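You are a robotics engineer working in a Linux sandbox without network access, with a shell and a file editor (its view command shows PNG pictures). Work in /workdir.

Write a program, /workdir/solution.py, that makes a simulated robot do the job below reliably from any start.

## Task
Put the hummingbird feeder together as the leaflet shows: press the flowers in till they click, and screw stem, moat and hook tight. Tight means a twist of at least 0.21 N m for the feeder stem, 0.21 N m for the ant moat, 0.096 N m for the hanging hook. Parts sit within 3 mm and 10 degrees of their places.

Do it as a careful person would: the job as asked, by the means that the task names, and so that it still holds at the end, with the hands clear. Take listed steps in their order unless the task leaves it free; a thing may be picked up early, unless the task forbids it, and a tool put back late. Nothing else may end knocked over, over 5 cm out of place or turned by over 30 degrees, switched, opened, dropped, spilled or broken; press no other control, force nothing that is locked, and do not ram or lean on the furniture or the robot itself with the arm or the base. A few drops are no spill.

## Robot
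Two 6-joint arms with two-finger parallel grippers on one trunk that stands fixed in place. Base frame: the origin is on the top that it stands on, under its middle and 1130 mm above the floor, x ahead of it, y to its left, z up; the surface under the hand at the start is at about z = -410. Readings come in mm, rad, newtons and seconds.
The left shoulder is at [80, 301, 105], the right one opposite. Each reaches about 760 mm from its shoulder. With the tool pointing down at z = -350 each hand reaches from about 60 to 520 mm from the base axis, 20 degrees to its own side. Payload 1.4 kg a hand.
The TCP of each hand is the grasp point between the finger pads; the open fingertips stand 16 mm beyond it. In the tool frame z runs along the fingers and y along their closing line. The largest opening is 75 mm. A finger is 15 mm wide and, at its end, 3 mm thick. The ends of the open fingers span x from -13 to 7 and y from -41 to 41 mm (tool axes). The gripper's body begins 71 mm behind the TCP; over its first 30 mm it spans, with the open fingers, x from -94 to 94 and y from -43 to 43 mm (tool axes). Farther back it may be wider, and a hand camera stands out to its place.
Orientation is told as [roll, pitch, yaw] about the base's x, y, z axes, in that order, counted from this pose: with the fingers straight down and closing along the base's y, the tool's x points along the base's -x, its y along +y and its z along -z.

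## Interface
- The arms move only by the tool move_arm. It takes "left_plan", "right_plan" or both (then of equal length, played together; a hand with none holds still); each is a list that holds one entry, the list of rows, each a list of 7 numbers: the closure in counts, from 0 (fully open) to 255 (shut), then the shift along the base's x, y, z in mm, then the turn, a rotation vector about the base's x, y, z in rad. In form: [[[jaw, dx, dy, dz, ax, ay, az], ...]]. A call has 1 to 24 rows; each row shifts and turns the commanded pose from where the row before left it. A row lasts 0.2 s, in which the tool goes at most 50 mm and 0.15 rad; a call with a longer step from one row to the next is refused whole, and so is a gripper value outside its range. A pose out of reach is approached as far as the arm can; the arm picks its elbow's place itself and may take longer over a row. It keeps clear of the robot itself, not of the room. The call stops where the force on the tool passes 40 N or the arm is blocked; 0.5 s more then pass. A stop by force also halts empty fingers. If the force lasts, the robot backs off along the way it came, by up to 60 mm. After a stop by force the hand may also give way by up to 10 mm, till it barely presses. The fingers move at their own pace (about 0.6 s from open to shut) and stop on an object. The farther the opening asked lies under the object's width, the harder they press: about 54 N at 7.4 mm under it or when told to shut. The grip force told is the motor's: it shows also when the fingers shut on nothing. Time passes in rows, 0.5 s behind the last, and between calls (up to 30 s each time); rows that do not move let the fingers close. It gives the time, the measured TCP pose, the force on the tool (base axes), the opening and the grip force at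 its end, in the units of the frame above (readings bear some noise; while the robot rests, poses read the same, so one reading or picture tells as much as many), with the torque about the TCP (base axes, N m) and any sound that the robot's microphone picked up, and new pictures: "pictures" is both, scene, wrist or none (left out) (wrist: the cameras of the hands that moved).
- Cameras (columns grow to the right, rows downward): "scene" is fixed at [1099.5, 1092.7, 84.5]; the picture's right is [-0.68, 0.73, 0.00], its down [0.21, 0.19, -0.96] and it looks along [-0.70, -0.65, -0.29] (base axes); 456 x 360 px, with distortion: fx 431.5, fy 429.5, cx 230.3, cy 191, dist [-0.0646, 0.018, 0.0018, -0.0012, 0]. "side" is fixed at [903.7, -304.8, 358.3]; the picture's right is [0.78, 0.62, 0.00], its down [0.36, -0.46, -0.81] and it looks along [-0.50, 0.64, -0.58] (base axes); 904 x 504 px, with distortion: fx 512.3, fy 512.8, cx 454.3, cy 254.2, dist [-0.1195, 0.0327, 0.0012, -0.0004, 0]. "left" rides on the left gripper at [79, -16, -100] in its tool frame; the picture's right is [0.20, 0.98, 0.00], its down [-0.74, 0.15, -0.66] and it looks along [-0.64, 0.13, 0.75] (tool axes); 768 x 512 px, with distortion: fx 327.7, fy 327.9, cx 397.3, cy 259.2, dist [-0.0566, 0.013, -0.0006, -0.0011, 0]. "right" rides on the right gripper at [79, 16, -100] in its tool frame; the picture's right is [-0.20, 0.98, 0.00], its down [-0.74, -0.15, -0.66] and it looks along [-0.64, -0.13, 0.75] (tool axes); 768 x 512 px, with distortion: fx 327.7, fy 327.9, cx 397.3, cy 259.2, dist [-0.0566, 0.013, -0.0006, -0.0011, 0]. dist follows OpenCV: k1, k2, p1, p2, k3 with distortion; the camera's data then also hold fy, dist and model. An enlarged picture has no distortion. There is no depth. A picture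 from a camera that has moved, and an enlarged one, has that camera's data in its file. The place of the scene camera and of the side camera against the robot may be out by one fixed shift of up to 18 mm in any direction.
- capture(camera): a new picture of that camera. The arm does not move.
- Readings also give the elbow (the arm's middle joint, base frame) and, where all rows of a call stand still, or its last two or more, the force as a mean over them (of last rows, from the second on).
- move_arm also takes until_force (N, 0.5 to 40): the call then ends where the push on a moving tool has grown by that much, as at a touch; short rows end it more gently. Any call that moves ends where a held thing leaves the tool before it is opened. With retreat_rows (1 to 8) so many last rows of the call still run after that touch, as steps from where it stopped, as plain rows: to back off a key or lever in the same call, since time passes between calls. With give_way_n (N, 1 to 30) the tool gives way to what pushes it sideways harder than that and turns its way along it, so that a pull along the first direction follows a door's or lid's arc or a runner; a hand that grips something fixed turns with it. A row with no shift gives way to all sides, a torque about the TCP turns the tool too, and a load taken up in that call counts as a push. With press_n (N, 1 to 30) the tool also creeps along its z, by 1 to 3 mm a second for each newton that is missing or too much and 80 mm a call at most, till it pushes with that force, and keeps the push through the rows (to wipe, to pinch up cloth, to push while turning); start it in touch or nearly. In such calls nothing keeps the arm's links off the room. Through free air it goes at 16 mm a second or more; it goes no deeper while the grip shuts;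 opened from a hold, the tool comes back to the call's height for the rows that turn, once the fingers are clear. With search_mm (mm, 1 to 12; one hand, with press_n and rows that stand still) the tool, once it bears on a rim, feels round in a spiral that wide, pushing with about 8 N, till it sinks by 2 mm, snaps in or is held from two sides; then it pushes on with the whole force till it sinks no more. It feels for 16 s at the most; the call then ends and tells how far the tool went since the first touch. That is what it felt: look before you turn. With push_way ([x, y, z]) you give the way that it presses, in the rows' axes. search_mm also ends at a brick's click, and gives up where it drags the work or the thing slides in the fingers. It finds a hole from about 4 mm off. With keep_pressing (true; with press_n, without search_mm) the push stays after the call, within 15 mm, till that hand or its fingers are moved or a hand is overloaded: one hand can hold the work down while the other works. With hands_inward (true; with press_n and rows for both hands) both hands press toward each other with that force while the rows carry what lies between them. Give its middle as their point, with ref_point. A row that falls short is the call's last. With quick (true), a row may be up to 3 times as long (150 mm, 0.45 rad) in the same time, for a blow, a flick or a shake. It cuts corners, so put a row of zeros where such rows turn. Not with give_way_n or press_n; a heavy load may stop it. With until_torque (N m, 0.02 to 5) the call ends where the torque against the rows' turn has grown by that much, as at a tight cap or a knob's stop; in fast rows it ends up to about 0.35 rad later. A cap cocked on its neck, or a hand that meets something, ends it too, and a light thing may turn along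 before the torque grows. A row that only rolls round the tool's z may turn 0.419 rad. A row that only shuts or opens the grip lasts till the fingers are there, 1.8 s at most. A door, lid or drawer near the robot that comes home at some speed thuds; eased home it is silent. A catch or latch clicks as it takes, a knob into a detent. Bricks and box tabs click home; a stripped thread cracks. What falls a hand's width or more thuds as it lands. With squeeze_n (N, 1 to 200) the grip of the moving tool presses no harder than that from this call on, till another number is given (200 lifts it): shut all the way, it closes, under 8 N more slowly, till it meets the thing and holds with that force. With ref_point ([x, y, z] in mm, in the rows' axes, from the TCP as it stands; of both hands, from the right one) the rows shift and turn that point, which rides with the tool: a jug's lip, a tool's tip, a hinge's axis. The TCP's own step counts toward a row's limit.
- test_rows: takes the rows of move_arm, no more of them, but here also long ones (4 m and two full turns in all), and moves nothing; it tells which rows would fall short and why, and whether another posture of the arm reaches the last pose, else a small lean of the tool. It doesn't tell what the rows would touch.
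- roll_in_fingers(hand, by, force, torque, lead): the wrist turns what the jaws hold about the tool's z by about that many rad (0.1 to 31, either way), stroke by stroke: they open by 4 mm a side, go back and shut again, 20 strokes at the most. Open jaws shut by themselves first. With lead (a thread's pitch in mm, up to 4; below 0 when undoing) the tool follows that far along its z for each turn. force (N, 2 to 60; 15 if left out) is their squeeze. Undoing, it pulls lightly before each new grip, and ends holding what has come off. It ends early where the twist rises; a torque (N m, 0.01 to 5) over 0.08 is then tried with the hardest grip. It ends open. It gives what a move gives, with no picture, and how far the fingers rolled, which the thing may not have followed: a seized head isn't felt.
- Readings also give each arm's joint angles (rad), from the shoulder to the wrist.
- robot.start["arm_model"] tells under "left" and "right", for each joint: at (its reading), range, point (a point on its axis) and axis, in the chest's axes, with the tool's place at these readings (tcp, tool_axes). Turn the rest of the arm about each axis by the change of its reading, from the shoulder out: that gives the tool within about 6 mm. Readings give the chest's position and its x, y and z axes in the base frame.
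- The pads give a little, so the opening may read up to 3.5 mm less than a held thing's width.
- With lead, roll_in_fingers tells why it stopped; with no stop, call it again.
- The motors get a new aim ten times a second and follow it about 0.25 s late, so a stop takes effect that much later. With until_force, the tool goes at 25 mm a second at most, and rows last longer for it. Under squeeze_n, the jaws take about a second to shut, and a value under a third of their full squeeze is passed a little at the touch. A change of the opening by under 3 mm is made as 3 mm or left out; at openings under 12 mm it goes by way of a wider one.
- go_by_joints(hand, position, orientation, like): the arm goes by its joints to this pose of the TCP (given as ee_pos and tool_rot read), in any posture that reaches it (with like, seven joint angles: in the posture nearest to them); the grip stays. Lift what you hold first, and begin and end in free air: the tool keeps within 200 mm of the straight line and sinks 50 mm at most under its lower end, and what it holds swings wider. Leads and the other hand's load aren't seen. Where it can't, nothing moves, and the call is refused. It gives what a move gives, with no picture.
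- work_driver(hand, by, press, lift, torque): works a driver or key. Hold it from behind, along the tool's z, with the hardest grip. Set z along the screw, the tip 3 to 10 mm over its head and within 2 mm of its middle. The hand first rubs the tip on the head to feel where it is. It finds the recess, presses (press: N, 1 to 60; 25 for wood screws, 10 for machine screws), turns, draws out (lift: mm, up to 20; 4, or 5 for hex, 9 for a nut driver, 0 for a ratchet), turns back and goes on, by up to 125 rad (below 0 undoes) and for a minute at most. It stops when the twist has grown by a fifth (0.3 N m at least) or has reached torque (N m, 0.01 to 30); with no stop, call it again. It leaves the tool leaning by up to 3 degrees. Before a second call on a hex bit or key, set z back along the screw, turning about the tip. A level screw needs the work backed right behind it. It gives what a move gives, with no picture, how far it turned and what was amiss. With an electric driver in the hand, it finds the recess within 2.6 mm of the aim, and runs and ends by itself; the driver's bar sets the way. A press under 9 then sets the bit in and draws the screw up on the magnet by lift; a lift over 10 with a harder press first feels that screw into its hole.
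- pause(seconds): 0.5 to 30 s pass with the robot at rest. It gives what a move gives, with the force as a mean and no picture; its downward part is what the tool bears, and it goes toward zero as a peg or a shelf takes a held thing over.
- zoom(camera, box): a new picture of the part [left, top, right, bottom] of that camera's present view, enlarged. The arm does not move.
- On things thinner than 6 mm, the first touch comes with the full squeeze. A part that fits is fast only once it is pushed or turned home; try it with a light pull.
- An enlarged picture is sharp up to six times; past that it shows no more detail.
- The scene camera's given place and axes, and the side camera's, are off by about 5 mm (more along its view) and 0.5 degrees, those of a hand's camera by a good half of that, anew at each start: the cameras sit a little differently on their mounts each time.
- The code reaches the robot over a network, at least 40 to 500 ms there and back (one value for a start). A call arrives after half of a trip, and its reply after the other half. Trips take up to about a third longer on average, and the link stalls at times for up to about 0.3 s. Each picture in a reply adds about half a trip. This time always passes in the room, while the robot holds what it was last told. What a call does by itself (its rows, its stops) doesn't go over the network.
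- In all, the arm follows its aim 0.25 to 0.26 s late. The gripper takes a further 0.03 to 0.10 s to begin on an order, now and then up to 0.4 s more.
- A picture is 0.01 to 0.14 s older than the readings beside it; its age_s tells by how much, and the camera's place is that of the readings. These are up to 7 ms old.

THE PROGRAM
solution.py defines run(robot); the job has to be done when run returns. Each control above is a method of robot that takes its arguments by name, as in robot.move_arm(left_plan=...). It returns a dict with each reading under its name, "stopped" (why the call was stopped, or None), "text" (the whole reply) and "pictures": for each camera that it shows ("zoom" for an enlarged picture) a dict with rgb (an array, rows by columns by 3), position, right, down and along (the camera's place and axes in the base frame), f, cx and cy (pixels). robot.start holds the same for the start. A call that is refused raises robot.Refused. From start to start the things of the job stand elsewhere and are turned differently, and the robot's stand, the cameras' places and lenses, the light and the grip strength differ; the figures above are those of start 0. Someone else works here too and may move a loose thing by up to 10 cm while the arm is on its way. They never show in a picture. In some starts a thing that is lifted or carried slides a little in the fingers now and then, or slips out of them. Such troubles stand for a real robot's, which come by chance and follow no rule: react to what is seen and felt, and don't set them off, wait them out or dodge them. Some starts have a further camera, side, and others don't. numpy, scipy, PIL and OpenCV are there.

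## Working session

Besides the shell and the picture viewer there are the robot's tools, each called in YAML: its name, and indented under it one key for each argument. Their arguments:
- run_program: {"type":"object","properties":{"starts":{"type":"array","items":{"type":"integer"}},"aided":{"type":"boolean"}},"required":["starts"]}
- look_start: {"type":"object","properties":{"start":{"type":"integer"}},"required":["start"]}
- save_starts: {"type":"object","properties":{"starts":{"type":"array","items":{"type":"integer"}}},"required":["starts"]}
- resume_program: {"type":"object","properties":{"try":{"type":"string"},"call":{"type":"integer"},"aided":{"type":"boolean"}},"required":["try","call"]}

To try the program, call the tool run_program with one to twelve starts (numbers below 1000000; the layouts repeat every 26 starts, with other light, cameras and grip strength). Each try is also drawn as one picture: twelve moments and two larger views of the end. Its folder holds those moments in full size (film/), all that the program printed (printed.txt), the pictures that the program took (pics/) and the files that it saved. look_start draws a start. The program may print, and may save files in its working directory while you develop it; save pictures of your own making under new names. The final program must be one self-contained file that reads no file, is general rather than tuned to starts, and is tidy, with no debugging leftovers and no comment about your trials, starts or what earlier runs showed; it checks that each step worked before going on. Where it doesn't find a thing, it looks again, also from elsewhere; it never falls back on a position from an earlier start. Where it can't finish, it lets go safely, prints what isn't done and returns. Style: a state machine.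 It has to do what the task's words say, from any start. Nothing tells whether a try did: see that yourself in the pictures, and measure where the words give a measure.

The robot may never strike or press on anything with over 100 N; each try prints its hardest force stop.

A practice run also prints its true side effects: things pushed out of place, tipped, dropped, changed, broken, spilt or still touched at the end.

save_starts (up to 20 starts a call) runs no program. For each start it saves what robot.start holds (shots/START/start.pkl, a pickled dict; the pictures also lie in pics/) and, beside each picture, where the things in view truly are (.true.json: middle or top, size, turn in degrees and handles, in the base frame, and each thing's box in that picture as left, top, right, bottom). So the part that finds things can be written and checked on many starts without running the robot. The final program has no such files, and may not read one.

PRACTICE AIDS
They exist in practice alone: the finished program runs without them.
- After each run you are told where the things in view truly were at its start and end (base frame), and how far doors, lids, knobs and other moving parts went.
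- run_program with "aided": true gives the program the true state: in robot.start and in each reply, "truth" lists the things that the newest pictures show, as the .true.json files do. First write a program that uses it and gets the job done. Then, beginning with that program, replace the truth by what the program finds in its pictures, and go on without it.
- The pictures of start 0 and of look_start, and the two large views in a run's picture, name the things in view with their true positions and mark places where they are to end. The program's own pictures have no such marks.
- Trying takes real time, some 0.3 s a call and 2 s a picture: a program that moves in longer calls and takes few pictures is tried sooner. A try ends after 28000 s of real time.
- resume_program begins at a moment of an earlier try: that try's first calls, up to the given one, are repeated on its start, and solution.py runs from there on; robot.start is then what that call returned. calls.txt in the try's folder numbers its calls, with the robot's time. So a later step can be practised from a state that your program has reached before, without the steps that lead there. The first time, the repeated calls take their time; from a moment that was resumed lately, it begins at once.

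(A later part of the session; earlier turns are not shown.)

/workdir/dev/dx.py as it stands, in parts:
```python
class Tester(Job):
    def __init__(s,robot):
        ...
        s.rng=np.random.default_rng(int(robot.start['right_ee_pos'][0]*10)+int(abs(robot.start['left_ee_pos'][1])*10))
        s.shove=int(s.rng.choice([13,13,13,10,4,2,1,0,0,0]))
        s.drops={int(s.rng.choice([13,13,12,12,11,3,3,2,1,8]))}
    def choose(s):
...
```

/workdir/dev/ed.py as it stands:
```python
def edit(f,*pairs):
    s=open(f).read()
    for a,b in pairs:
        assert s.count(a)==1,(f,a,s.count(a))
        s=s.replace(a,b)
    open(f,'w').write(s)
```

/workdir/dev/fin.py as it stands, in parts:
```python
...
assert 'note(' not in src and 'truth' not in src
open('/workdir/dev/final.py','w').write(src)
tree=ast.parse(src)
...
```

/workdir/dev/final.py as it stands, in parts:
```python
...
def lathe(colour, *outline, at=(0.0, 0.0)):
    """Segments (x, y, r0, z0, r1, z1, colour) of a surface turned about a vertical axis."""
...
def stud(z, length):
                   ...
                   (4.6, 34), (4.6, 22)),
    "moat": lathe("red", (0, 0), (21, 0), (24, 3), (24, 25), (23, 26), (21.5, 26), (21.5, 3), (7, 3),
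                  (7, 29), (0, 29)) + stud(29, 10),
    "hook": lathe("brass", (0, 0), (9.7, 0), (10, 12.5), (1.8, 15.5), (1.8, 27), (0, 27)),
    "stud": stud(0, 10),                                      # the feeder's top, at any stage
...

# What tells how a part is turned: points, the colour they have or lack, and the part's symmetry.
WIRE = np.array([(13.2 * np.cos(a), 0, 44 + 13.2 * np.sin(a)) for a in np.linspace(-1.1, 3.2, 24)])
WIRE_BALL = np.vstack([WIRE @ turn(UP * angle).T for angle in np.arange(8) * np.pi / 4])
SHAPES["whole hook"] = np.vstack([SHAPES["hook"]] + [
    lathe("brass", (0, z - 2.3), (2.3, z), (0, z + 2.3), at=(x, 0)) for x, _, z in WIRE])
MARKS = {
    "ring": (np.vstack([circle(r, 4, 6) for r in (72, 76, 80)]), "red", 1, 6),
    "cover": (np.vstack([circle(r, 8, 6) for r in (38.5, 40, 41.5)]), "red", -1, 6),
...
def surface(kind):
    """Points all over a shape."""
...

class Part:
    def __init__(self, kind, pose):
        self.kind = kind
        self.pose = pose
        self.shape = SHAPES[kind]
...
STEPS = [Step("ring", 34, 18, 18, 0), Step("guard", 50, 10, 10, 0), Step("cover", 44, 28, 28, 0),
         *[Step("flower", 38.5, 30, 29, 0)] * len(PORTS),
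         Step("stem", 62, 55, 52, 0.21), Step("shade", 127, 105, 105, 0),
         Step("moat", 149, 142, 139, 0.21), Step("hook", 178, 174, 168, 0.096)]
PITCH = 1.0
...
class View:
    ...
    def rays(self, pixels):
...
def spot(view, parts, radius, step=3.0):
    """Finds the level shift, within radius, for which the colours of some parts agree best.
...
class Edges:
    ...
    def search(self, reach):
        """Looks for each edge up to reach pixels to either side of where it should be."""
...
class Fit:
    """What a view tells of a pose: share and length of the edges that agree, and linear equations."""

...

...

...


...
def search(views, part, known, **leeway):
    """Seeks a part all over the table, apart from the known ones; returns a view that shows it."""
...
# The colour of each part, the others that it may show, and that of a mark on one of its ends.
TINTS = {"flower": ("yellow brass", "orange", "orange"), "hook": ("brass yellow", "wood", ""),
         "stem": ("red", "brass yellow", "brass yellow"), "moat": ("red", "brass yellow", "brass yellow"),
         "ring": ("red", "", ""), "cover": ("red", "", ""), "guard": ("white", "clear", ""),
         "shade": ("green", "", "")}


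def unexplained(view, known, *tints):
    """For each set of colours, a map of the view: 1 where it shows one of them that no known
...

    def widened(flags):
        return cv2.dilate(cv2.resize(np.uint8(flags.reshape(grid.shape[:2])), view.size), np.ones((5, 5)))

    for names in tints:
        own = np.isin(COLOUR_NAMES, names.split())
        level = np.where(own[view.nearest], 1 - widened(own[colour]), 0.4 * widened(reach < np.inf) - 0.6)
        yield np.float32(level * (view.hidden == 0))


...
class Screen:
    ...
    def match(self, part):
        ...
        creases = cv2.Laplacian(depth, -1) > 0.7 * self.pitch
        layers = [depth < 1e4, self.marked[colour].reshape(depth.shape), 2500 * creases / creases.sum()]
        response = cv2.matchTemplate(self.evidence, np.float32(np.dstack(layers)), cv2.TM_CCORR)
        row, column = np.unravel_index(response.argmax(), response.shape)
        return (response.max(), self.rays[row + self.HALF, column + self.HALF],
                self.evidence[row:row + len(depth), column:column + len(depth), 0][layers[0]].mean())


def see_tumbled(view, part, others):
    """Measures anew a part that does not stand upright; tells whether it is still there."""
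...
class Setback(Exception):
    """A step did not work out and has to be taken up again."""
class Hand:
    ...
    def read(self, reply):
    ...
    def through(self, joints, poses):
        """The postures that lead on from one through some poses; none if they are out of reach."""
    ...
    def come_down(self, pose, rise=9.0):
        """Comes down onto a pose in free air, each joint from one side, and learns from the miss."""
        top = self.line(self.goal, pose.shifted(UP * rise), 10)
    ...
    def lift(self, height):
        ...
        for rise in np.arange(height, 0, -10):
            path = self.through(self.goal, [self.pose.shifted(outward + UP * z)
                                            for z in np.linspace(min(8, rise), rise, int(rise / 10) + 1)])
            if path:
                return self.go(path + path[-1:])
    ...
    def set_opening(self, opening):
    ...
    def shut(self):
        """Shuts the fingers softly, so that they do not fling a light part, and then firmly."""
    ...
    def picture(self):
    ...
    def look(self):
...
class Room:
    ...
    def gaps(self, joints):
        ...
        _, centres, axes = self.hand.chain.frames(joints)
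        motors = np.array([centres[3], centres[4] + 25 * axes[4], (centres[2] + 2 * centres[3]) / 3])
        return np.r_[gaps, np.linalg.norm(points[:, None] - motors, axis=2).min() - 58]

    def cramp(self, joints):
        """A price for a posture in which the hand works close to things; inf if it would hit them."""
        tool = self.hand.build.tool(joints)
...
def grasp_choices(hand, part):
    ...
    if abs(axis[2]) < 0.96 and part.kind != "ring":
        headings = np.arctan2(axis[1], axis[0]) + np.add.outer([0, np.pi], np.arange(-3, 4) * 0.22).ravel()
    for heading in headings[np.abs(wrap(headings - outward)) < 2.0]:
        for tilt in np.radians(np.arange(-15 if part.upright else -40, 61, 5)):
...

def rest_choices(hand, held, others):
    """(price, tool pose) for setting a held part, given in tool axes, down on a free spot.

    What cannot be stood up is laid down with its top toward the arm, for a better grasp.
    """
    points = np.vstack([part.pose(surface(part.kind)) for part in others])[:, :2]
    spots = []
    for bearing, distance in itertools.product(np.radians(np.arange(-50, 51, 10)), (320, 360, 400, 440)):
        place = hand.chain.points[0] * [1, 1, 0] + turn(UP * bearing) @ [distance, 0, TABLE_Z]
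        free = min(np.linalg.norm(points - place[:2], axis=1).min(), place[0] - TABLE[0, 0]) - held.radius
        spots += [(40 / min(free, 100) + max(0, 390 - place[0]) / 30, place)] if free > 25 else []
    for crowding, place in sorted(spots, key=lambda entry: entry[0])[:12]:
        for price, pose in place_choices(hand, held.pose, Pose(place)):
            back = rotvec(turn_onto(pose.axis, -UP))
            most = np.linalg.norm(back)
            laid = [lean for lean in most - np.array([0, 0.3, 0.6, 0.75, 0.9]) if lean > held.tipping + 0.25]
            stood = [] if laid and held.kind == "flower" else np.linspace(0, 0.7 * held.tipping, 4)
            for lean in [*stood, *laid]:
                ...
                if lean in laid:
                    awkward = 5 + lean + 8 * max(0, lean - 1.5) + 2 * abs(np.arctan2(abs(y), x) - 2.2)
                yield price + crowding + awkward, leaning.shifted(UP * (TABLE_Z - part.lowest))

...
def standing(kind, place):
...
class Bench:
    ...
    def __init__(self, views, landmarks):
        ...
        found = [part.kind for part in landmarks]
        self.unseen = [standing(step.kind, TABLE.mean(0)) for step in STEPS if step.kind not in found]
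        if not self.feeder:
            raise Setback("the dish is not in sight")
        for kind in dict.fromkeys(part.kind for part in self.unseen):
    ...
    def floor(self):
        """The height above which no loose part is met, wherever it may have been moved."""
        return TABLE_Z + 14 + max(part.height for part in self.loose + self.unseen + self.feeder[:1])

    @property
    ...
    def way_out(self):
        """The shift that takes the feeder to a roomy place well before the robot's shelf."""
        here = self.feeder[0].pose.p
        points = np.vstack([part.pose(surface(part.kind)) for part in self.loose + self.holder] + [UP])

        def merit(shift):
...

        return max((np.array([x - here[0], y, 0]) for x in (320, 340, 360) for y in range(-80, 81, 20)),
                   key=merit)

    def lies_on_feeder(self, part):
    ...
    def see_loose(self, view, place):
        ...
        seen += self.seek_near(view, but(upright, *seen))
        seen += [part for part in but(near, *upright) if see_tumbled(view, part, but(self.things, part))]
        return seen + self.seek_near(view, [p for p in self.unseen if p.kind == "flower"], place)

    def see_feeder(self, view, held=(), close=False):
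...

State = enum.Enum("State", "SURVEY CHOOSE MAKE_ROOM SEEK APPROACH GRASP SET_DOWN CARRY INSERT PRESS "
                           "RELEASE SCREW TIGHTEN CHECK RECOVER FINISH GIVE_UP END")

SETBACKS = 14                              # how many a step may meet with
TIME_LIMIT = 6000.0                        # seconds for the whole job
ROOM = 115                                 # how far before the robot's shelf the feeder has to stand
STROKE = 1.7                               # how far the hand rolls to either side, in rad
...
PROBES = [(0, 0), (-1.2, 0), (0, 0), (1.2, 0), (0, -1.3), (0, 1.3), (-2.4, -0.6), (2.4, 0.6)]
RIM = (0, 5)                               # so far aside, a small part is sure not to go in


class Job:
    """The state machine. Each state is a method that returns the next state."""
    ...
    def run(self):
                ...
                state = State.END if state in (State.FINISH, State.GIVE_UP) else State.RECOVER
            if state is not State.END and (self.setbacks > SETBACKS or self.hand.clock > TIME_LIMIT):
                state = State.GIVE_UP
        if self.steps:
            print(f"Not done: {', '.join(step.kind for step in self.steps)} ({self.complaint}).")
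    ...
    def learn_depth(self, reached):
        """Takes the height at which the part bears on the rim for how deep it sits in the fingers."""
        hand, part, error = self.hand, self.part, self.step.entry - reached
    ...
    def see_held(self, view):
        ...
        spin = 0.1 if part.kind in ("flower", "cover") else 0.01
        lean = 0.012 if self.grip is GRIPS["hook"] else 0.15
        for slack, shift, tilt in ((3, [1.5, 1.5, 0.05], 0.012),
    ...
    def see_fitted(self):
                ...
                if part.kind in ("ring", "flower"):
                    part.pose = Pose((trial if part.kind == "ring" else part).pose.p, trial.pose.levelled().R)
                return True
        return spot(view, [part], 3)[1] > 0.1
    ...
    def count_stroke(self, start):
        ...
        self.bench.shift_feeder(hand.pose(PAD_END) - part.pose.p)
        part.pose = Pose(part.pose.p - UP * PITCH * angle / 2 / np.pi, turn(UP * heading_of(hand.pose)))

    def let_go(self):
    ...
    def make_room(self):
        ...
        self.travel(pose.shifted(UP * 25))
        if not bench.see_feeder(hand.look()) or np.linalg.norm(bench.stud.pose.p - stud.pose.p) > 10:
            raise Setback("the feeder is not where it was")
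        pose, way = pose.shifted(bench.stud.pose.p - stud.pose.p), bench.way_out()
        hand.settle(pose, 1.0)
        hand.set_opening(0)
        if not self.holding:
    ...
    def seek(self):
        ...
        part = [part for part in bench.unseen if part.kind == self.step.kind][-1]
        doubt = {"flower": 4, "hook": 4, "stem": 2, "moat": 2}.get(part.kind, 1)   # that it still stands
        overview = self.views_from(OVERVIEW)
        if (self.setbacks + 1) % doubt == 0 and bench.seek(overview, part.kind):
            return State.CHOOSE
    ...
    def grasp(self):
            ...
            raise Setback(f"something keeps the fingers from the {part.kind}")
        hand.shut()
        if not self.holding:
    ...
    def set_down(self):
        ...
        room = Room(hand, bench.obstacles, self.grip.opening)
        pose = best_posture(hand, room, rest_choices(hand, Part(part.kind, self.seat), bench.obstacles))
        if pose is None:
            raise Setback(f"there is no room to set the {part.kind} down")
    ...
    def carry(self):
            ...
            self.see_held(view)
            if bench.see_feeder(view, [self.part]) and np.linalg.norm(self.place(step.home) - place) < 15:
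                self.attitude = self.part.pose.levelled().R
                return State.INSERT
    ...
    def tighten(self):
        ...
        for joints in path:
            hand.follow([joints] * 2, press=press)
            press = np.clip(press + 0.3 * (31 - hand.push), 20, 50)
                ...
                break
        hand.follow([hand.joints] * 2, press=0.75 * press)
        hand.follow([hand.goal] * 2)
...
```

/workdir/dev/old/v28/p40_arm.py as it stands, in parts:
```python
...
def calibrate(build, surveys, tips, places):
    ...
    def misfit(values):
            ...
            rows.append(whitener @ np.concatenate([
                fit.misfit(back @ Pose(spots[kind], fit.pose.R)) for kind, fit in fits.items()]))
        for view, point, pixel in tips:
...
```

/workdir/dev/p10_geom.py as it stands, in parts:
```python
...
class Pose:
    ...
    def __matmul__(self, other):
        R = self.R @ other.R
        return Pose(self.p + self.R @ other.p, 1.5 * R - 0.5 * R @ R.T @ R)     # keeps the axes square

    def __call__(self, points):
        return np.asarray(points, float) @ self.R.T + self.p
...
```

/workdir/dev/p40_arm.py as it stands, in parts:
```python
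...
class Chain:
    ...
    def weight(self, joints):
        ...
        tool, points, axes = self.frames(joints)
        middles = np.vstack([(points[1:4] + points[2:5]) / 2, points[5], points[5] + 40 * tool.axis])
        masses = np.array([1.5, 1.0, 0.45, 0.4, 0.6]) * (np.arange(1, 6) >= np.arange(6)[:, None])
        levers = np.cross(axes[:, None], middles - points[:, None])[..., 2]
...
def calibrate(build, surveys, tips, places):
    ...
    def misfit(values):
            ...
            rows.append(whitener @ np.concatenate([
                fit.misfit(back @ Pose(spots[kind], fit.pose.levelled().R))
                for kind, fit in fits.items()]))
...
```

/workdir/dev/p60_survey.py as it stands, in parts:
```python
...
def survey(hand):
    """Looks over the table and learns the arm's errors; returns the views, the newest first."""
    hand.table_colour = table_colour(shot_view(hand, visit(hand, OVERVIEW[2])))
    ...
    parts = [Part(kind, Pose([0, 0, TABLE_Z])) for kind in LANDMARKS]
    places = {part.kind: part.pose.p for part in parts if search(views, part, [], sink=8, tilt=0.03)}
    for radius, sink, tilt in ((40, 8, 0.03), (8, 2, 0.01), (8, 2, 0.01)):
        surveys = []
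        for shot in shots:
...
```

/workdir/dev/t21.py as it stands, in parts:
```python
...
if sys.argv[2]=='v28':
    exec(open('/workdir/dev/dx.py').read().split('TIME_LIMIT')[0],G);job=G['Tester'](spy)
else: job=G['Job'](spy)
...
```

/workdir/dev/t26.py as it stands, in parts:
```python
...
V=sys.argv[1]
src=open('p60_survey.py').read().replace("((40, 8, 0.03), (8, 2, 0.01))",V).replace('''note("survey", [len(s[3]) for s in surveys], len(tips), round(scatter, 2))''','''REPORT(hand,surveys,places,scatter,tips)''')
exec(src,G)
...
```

```bash
cd /workdir/dev; cp final.py /tmp/final_before.py; python3 - <<'EOF'
from ed import edit
edit('p10_geom.py',('''        R = self.R @ other.R
        return Pose(self.p + self.R @ other.p, 1.5 * R - 0.5 * R @ R.T @ R)     # keeps the axes square
''','''        R = self.R @ other.R
        square = 1.5 * R - 0.5 * R @ R.T @ R
        return Pose(self.p + self.R @ other.p, square)
'''))
edit('p20_parts.py',('''    "moat": lathe("red", (0, 0), (21, 0), (24, 3), (24, 25), (23, 26), (21.5, 26), (21.5, 3), (7, 3),
                  (7, 29), (0, 29)) + stud(29, 10),
''','''    "moat": lathe("red", (0, 0), (21, 0), (24, 3), (24, 25), (23, 26), (21.5, 26), (21.5, 3),
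                  (7, 3), (7, 29), (0, 29)) + stud(29, 10),
'''),
('''# What tells how a part is turned: points, the colour they have or lack, and the part's symmetry.
WIRE''','''# The hook's wire, and the ball that it sweeps as it turns.
WIRE'''),
('''MARKS = {
''','''
# What tells how a part is turned: points, the colour they have or lack, and the part's symmetry.
MARKS = {
'''),
('''class Part:
''','''class Part:
    """A shape at a pose."""

'''))
edit('p30_vision.py',('''"""What a view tells of a pose: share and length of the edges that agree, and linear equations."""''',
'''"""What a view tells of a pose: share and length of the agreeing edges, linear equations."""'''))
edit('p35_tumbled.py',('''TINTS = {"flower": ("yellow brass", "orange", "orange"), "hook": ("brass yellow", "wood", ""),
         "stem": ("red", "brass yellow", "brass yellow"), "moat": ("red", "brass yellow", "brass yellow"),
         "ring": ("red", "", ""), "cover": ("red", "", ""), "guard": ("white", "clear", ""),
         "shade": ("green", "", "")}
''','''TINTS = {
    "ring": ("red", "", ""), "guard": ("white", "clear", ""), "cover": ("red", "", ""),
    "flower": ("yellow brass", "orange", "orange"), "stem": ("red", "brass yellow", "brass yellow"),
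    "shade": ("green", "", ""), "moat": ("red", "brass yellow", "brass yellow"),
    "hook": ("brass yellow", "wood", ""),
}
'''),
('''        return cv2.dilate(cv2.resize(np.uint8(flags.reshape(grid.shape[:2])), view.size), np.ones((5, 5)))
''','''        coarse = np.uint8(flags.reshape(grid.shape[:2]))
        return cv2.dilate(cv2.resize(coarse, view.size), np.ones((5, 5)))
'''),
('''        level = np.where(own[view.nearest], 1 - widened(own[colour]), 0.4 * widened(reach < np.inf) - 0.6)
''','''        level = np.where(own[view.nearest], 1 - widened(own[colour]),
                         0.4 * widened(reach < np.inf) - 0.6)
'''),
('''        layers = [depth < 1e4, self.marked[colour].reshape(depth.shape), 2500 * creases / creases.sum()]
''','''        layers = [depth < 1e4, self.marked[colour].reshape(depth.shape),
                  2500 * creases / creases.sum()]
'''),
('''        return (response.max(), self.rays[row + self.HALF, column + self.HALF],
                self.evidence[row:row + len(depth), column:column + len(depth), 0][layers[0]].mean())
''','''        body = self.evidence[row:row + len(depth), column:column + len(depth), 0][layers[0]]
        return response.max(), self.rays[row + self.HALF, column + self.HALF], body.mean()
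'''))
edit('p40_arm.py',('''        middles = np.vstack([(points[1:4] + points[2:5]) / 2, points[5], points[5] + 40 * tool.axis])
''','''        links = (points[1:4] + points[2:5]) / 2
        middles = np.vstack([links, points[5], points[5] + 40 * tool.axis])
'''))
edit('p50_hand.py',('''"""Comes down onto a pose in free air, each joint from one side, and learns from the miss."""''',
'''"""Comes down onto a pose in free air, each joint from one side; learns from the miss."""'''),
('''            path = self.through(self.goal, [self.pose.shifted(outward + UP * z)
                                            for z in np.linspace(min(8, rise), rise, int(rise / 10) + 1)])
''','''            levels = np.linspace(min(8, rise), rise, int(rise / 10) + 1)
            path = self.through(self.goal, [self.pose.shifted(outward + UP * z) for z in levels])
'''))
edit('p60_survey.py',('''    places = {part.kind: part.pose.p for part in parts if search(views, part, [], sink=8, tilt=0.03)}
''','''    places = {part.kind: part.pose.p for part in parts
              if search(views, part, [], sink=8, tilt=0.03)}
'''),
('''"""Looks over the table and learns the arm's errors; returns the views, the newest first."""''',
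'''"""Looks over the table and learns the arm's errors; returns the views and the larger parts."""'''))
edit('p70_plan.py',('''        motors = np.array([centres[3], centres[4] + 25 * axes[4], (centres[2] + 2 * centres[3]) / 3])
''','''        forearm = (centres[2] + 2 * centres[3]) / 3
        motors = np.array([centres[3], centres[4] + 25 * axes[4], forearm])
'''),
('''"""A price for a posture in which the hand works close to things; inf if it would hit them."""''',
'''"""A price for a posture in which the hand works close to things; inf if it hits them."""'''),
('''        headings = np.arctan2(axis[1], axis[0]) + np.add.outer([0, np.pi], np.arange(-3, 4) * 0.22).ravel()
''','''        about = np.add.outer([0, np.pi], np.arange(-3, 4) * 0.22).ravel()
        headings = np.arctan2(axis[1], axis[0]) + about
'''),
('''def rest_choices(hand, held, others):
    """(price, tool pose) for setting a held part, given in tool axes, down on a free spot.

    What cannot be stood up is laid down with its top toward the arm, for a better grasp.
    """
    points = np.vstack([part.pose(surface(part.kind)) for part in others])[:, :2]
    spots = []
    for bearing, distance in itertools.product(np.radians(np.arange(-50, 51, 10)), (320, 360, 400, 440)):
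        place = hand.chain.points[0] * [1, 1, 0] + turn(UP * bearing) @ [distance, 0, TABLE_Z]
        free = min(np.linalg.norm(points - place[:2], axis=1).min(), place[0] - TABLE[0, 0]) - held.radius
        spots += [(40 / min(free, 100) + max(0, 390 - place[0]) / 30, place)] if free > 25 else []
    for crowding, place in sorted(spots, key=lambda entry: entry[0])[:12]:
''','''def free_spots(hand, radius, others):
    """(price, place) for the roomiest places on the table within easy reach."""
    points = np.vstack([part.pose(surface(part.kind)) for part in others])[:, :2]
    spots = []
    for bearing, distance in itertools.product(np.radians(range(-50, 51, 10)), range(320, 441, 40)):
        place = hand.chain.points[0] * [1, 1, 0] + turn(UP * bearing) @ [distance, 0, TABLE_Z]
        nearest = np.linalg.norm(points - place[:2], axis=1).min()
        free = min(nearest, place[0] - TABLE[0, 0]) - radius
        spots += [(40 / min(free, 100) + max(0, 390 - place[0]) / 30, place)] if free > 25 else []
    return sorted(spots, key=lambda entry: entry[0])[:12]


def rest_choices(hand, held, others):
    """(price, tool pose) for setting a held part, given in tool axes, down on a free spot.

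    What cannot be stood up is laid down with its top toward the arm, for a better grasp.
    """
    for crowding, place in free_spots(hand, held.radius, others):
'''),
('''            most = np.linalg.norm(back)
            laid = [lean for lean in most - np.array([0, 0.3, 0.6, 0.75, 0.9]) if lean > held.tipping + 0.25]
''','''            leans = np.linalg.norm(back) - np.array([0, 0.3, 0.6, 0.75, 0.9])
            laid = [lean for lean in leans if lean > held.tipping + 0.25]
'''),
('''                    awkward = 5 + lean + 8 * max(0, lean - 1.5) + 2 * abs(np.arctan2(abs(y), x) - 2.2)
''','''                    astray = abs(np.arctan2(abs(y), x) - 2.2)
                    awkward = 5 + lean + 8 * max(0, lean - 1.5) + 2 * astray
'''))
edit('p80_bench.py',('''        self.unseen = [standing(step.kind, TABLE.mean(0)) for step in STEPS if step.kind not in found]
''','''        self.unseen = [standing(step.kind, TABLE.mean(0))
                       for step in STEPS if step.kind not in found]
'''),
('''        return TABLE_Z + 14 + max(part.height for part in self.loose + self.unseen + self.feeder[:1])
''','''        parts = self.loose + self.unseen + self.feeder[:1]
        return TABLE_Z + 14 + max(part.height for part in parts)
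'''),
('''        here = self.feeder[0].pose.p
        points = np.vstack([part.pose(surface(part.kind)) for part in self.loose + self.holder] + [UP])
''','''        here, others = self.feeder[0].pose.p, self.loose + self.holder
        points = np.vstack([part.pose(surface(part.kind)) for part in others] + [UP])
'''),
('''        return max((np.array([x - here[0], y, 0]) for x in (320, 340, 360) for y in range(-80, 81, 20)),
                   key=merit)
''','''        shifts = itertools.product(np.array([320, 340, 360]) - here[0], range(-80, 81, 20), [0])
        return max(map(np.array, shifts), key=merit)
'''),
('''        seen += [part for part in but(near, *upright) if see_tumbled(view, part, but(self.things, part))]
''','''        seen += [part for part in but(near, *upright)
                 if see_tumbled(view, part, but(self.things, part))]
'''))
edit('p90_job.py',('''State = enum.Enum("State", "SURVEY CHOOSE MAKE_ROOM SEEK APPROACH GRASP SET_DOWN CARRY INSERT PRESS "
                           "RELEASE SCREW TIGHTEN CHECK RECOVER FINISH GIVE_UP END")
''','''State = enum.Enum("State", "SURVEY CHOOSE MAKE_ROOM SEEK APPROACH GRASP SET_DOWN CARRY INSERT "
                           "PRESS RELEASE SCREW TIGHTEN CHECK RECOVER FINISH GIVE_UP END")
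'''),
("# how far before the robot's shelf the feeder has to stand","# how far the feeder must stand before the robot's shelf"),
('''            if state is not State.END and (self.setbacks > SETBACKS or self.hand.clock > TIME_LIMIT):
                state = State.GIVE_UP
''','''            spent = self.setbacks > SETBACKS or self.hand.clock > TIME_LIMIT
            if spent and state is not State.END:
                state = State.GIVE_UP
'''),
('''"""Takes the height at which the part bears on the rim for how deep it sits in the fingers."""''',
'''"""Learns how deep the part sits in the fingers from the height at which it bears."""'''),
('''                    part.pose = Pose((trial if part.kind == "ring" else part).pose.p, trial.pose.levelled().R)
''','''                    foot = trial.pose.p if part.kind == "ring" else part.pose.p
                    part.pose = Pose(foot, trial.pose.levelled().R)
'''),
('''        part.pose = Pose(part.pose.p - UP * PITCH * angle / 2 / np.pi, turn(UP * heading_of(hand.pose)))
''','''        foot = part.pose.p - UP * PITCH * angle / 2 / np.pi
        part.pose = Pose(foot, turn(UP * heading_of(hand.pose)))
'''),
('''        if not bench.see_feeder(hand.look()) or np.linalg.norm(bench.stud.pose.p - stud.pose.p) > 10:
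            raise Setback("the feeder is not where it was")
''','''        seen = bench.see_feeder(hand.look())
        if not seen or np.linalg.norm(bench.stud.pose.p - stud.pose.p) > 10:
            raise Setback("the feeder is not where it was")
'''),
('''        doubt = {"flower": 4, "hook": 4, "stem": 2, "moat": 2}.get(part.kind, 1)   # that it still stands
        overview = self.views_from(OVERVIEW)
        if (self.setbacks + 1) % doubt == 0 and''','''        overview = self.views_from(OVERVIEW)
        if (self.setbacks + 1) % DOUBT.get(part.kind, 1) == 0 and'''),
('''RIM = (0, 5)                               # so far aside, a small part is sure not to go in
''','''RIM = (0, 5)                               # so far aside, a small part is sure not to go in
# A lost part of these kinds is likely to have tumbled: it is sought standing only every so often.
DOUBT = {"flower": 4, "hook": 4, "stem": 2, "moat": 2}
'''),
('''        pose = best_posture(hand, room, rest_choices(hand, Part(part.kind, self.seat), bench.obstacles))
''','''        held = Part(part.kind, self.seat)
        pose = best_posture(hand, room, rest_choices(hand, held, bench.obstacles))
'''),
('''            if bench.see_feeder(view, [self.part]) and np.linalg.norm(self.place(step.home) - place) < 15:
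''','''            seen = bench.see_feeder(view, [self.part])
            if seen and np.linalg.norm(self.place(step.home) - place) < 15:
'''))
EOF
python3 fin.py; cat > t27.py <<'EOF'
"""exact replay: does a program make the very same calls as recorded?"""
import sys
from replay import *
class Strict(Rep):
    def __getattr__(s,name):
        def call(**k):
            if s.i>=len(s.calls): raise End('end')
            n,kk,r=s.calls[s.i];s.i+=1
            if n!=name or kk!=k: raise End(f'differs at {s.i}: {n} {name}')
            return fat(r)
        return call
G={};exec(open(sys.argv[2]).read(),G);r=Strict(sys.argv[1])
try: G['run'](r);print('same',r.i,len(r.calls))
except End as e: print(e)
EOF
python3 - <<'EOF'
# tidy-up check: undo the four deliberate changes, then the calls must be those recorded in run 028
s=open('/workdir/dev/final.py').read()
for a,b in (('fit.pose.levelled().R))','fit.pose.R))'),('(8, 2, 0.01), (8, 2, 0.01))','(8, 2, 0.01))'),('hand.shut()','hand.set_opening(0)'),('lean = 0.012 if','lean = 0.15 if'),('press=0.75 * press','press=press')):
    assert s.count(a)==1,a;s=s.replace(a,b)
t=open('/workdir/dev/dx.py').read().split('TIME_LIMIT')[0]
open('/tmp/undo.py','w').write(s+'\ndef note(*a): pass\n'+t+'\ndef run(r): Tester(r).run()\n')
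EOF
(OMP_NUM_THREADS=1 python3 t27.py 28_215 /tmp/undo.py & OMP_NUM_THREADS=1 python3 t27.py 28_226 /tmp/undo.py; wait)
```

```text
2107 lines
The feeder is put together.
same 1145 1145
The feeder is put together.
same 1162 1162
```

```bash
cd /workdir/dev; python3 - <<'EOF'
from ed import edit
edit('dx.py',("s.shove=int(s.rng.choice([13,13,13,10,4,2,1,0,0,0]))","s.shove=0"),("[13,13,12,12,11,3,3,2,1,8]","[10,9,7,5,4,4,2,1,1,3]"))
EOF
./mk.sh dx.py; mkdir -p old/v31; cp p*.py d00_dev.py dx.py old/v31/; cp ../solution.py sol031.py; python3 replay.py 28_220 | head -8 | cut -c1-200
```

```text
[1] == SURVEY None
[46] calibrated 2.29 0.88
[46] survey [1, 2, 2, 4, 3, 6, 3, 2, 3, 5, 6, 4, 6, 3, 1] 12
[46] calibrated 0.96 0.54
[46] survey [1, 2, 3, 5, 3, 6, 3, 2, 4, 4, 6, 4, 6, 3, 1] 12
[46] calibrated 0.96 0.53
[46] survey [1, 2, 3, 5, 3, 6, 3, 3, 4, 5, 6, 4, 6, 3, 1] 12
[46] bench [('dish', 'T(315 332 z0 y92 t0)'), ('ring', 'T(289 139 z0 y95 t0)'), ('guard', 'T(479 132 z0 y74 t0)'), ('cover', 'T(305 503 z0 y83 t0)'), ('shade', 'T(372 689 z0 y107 t0)'), ('moat', 'T(49
```

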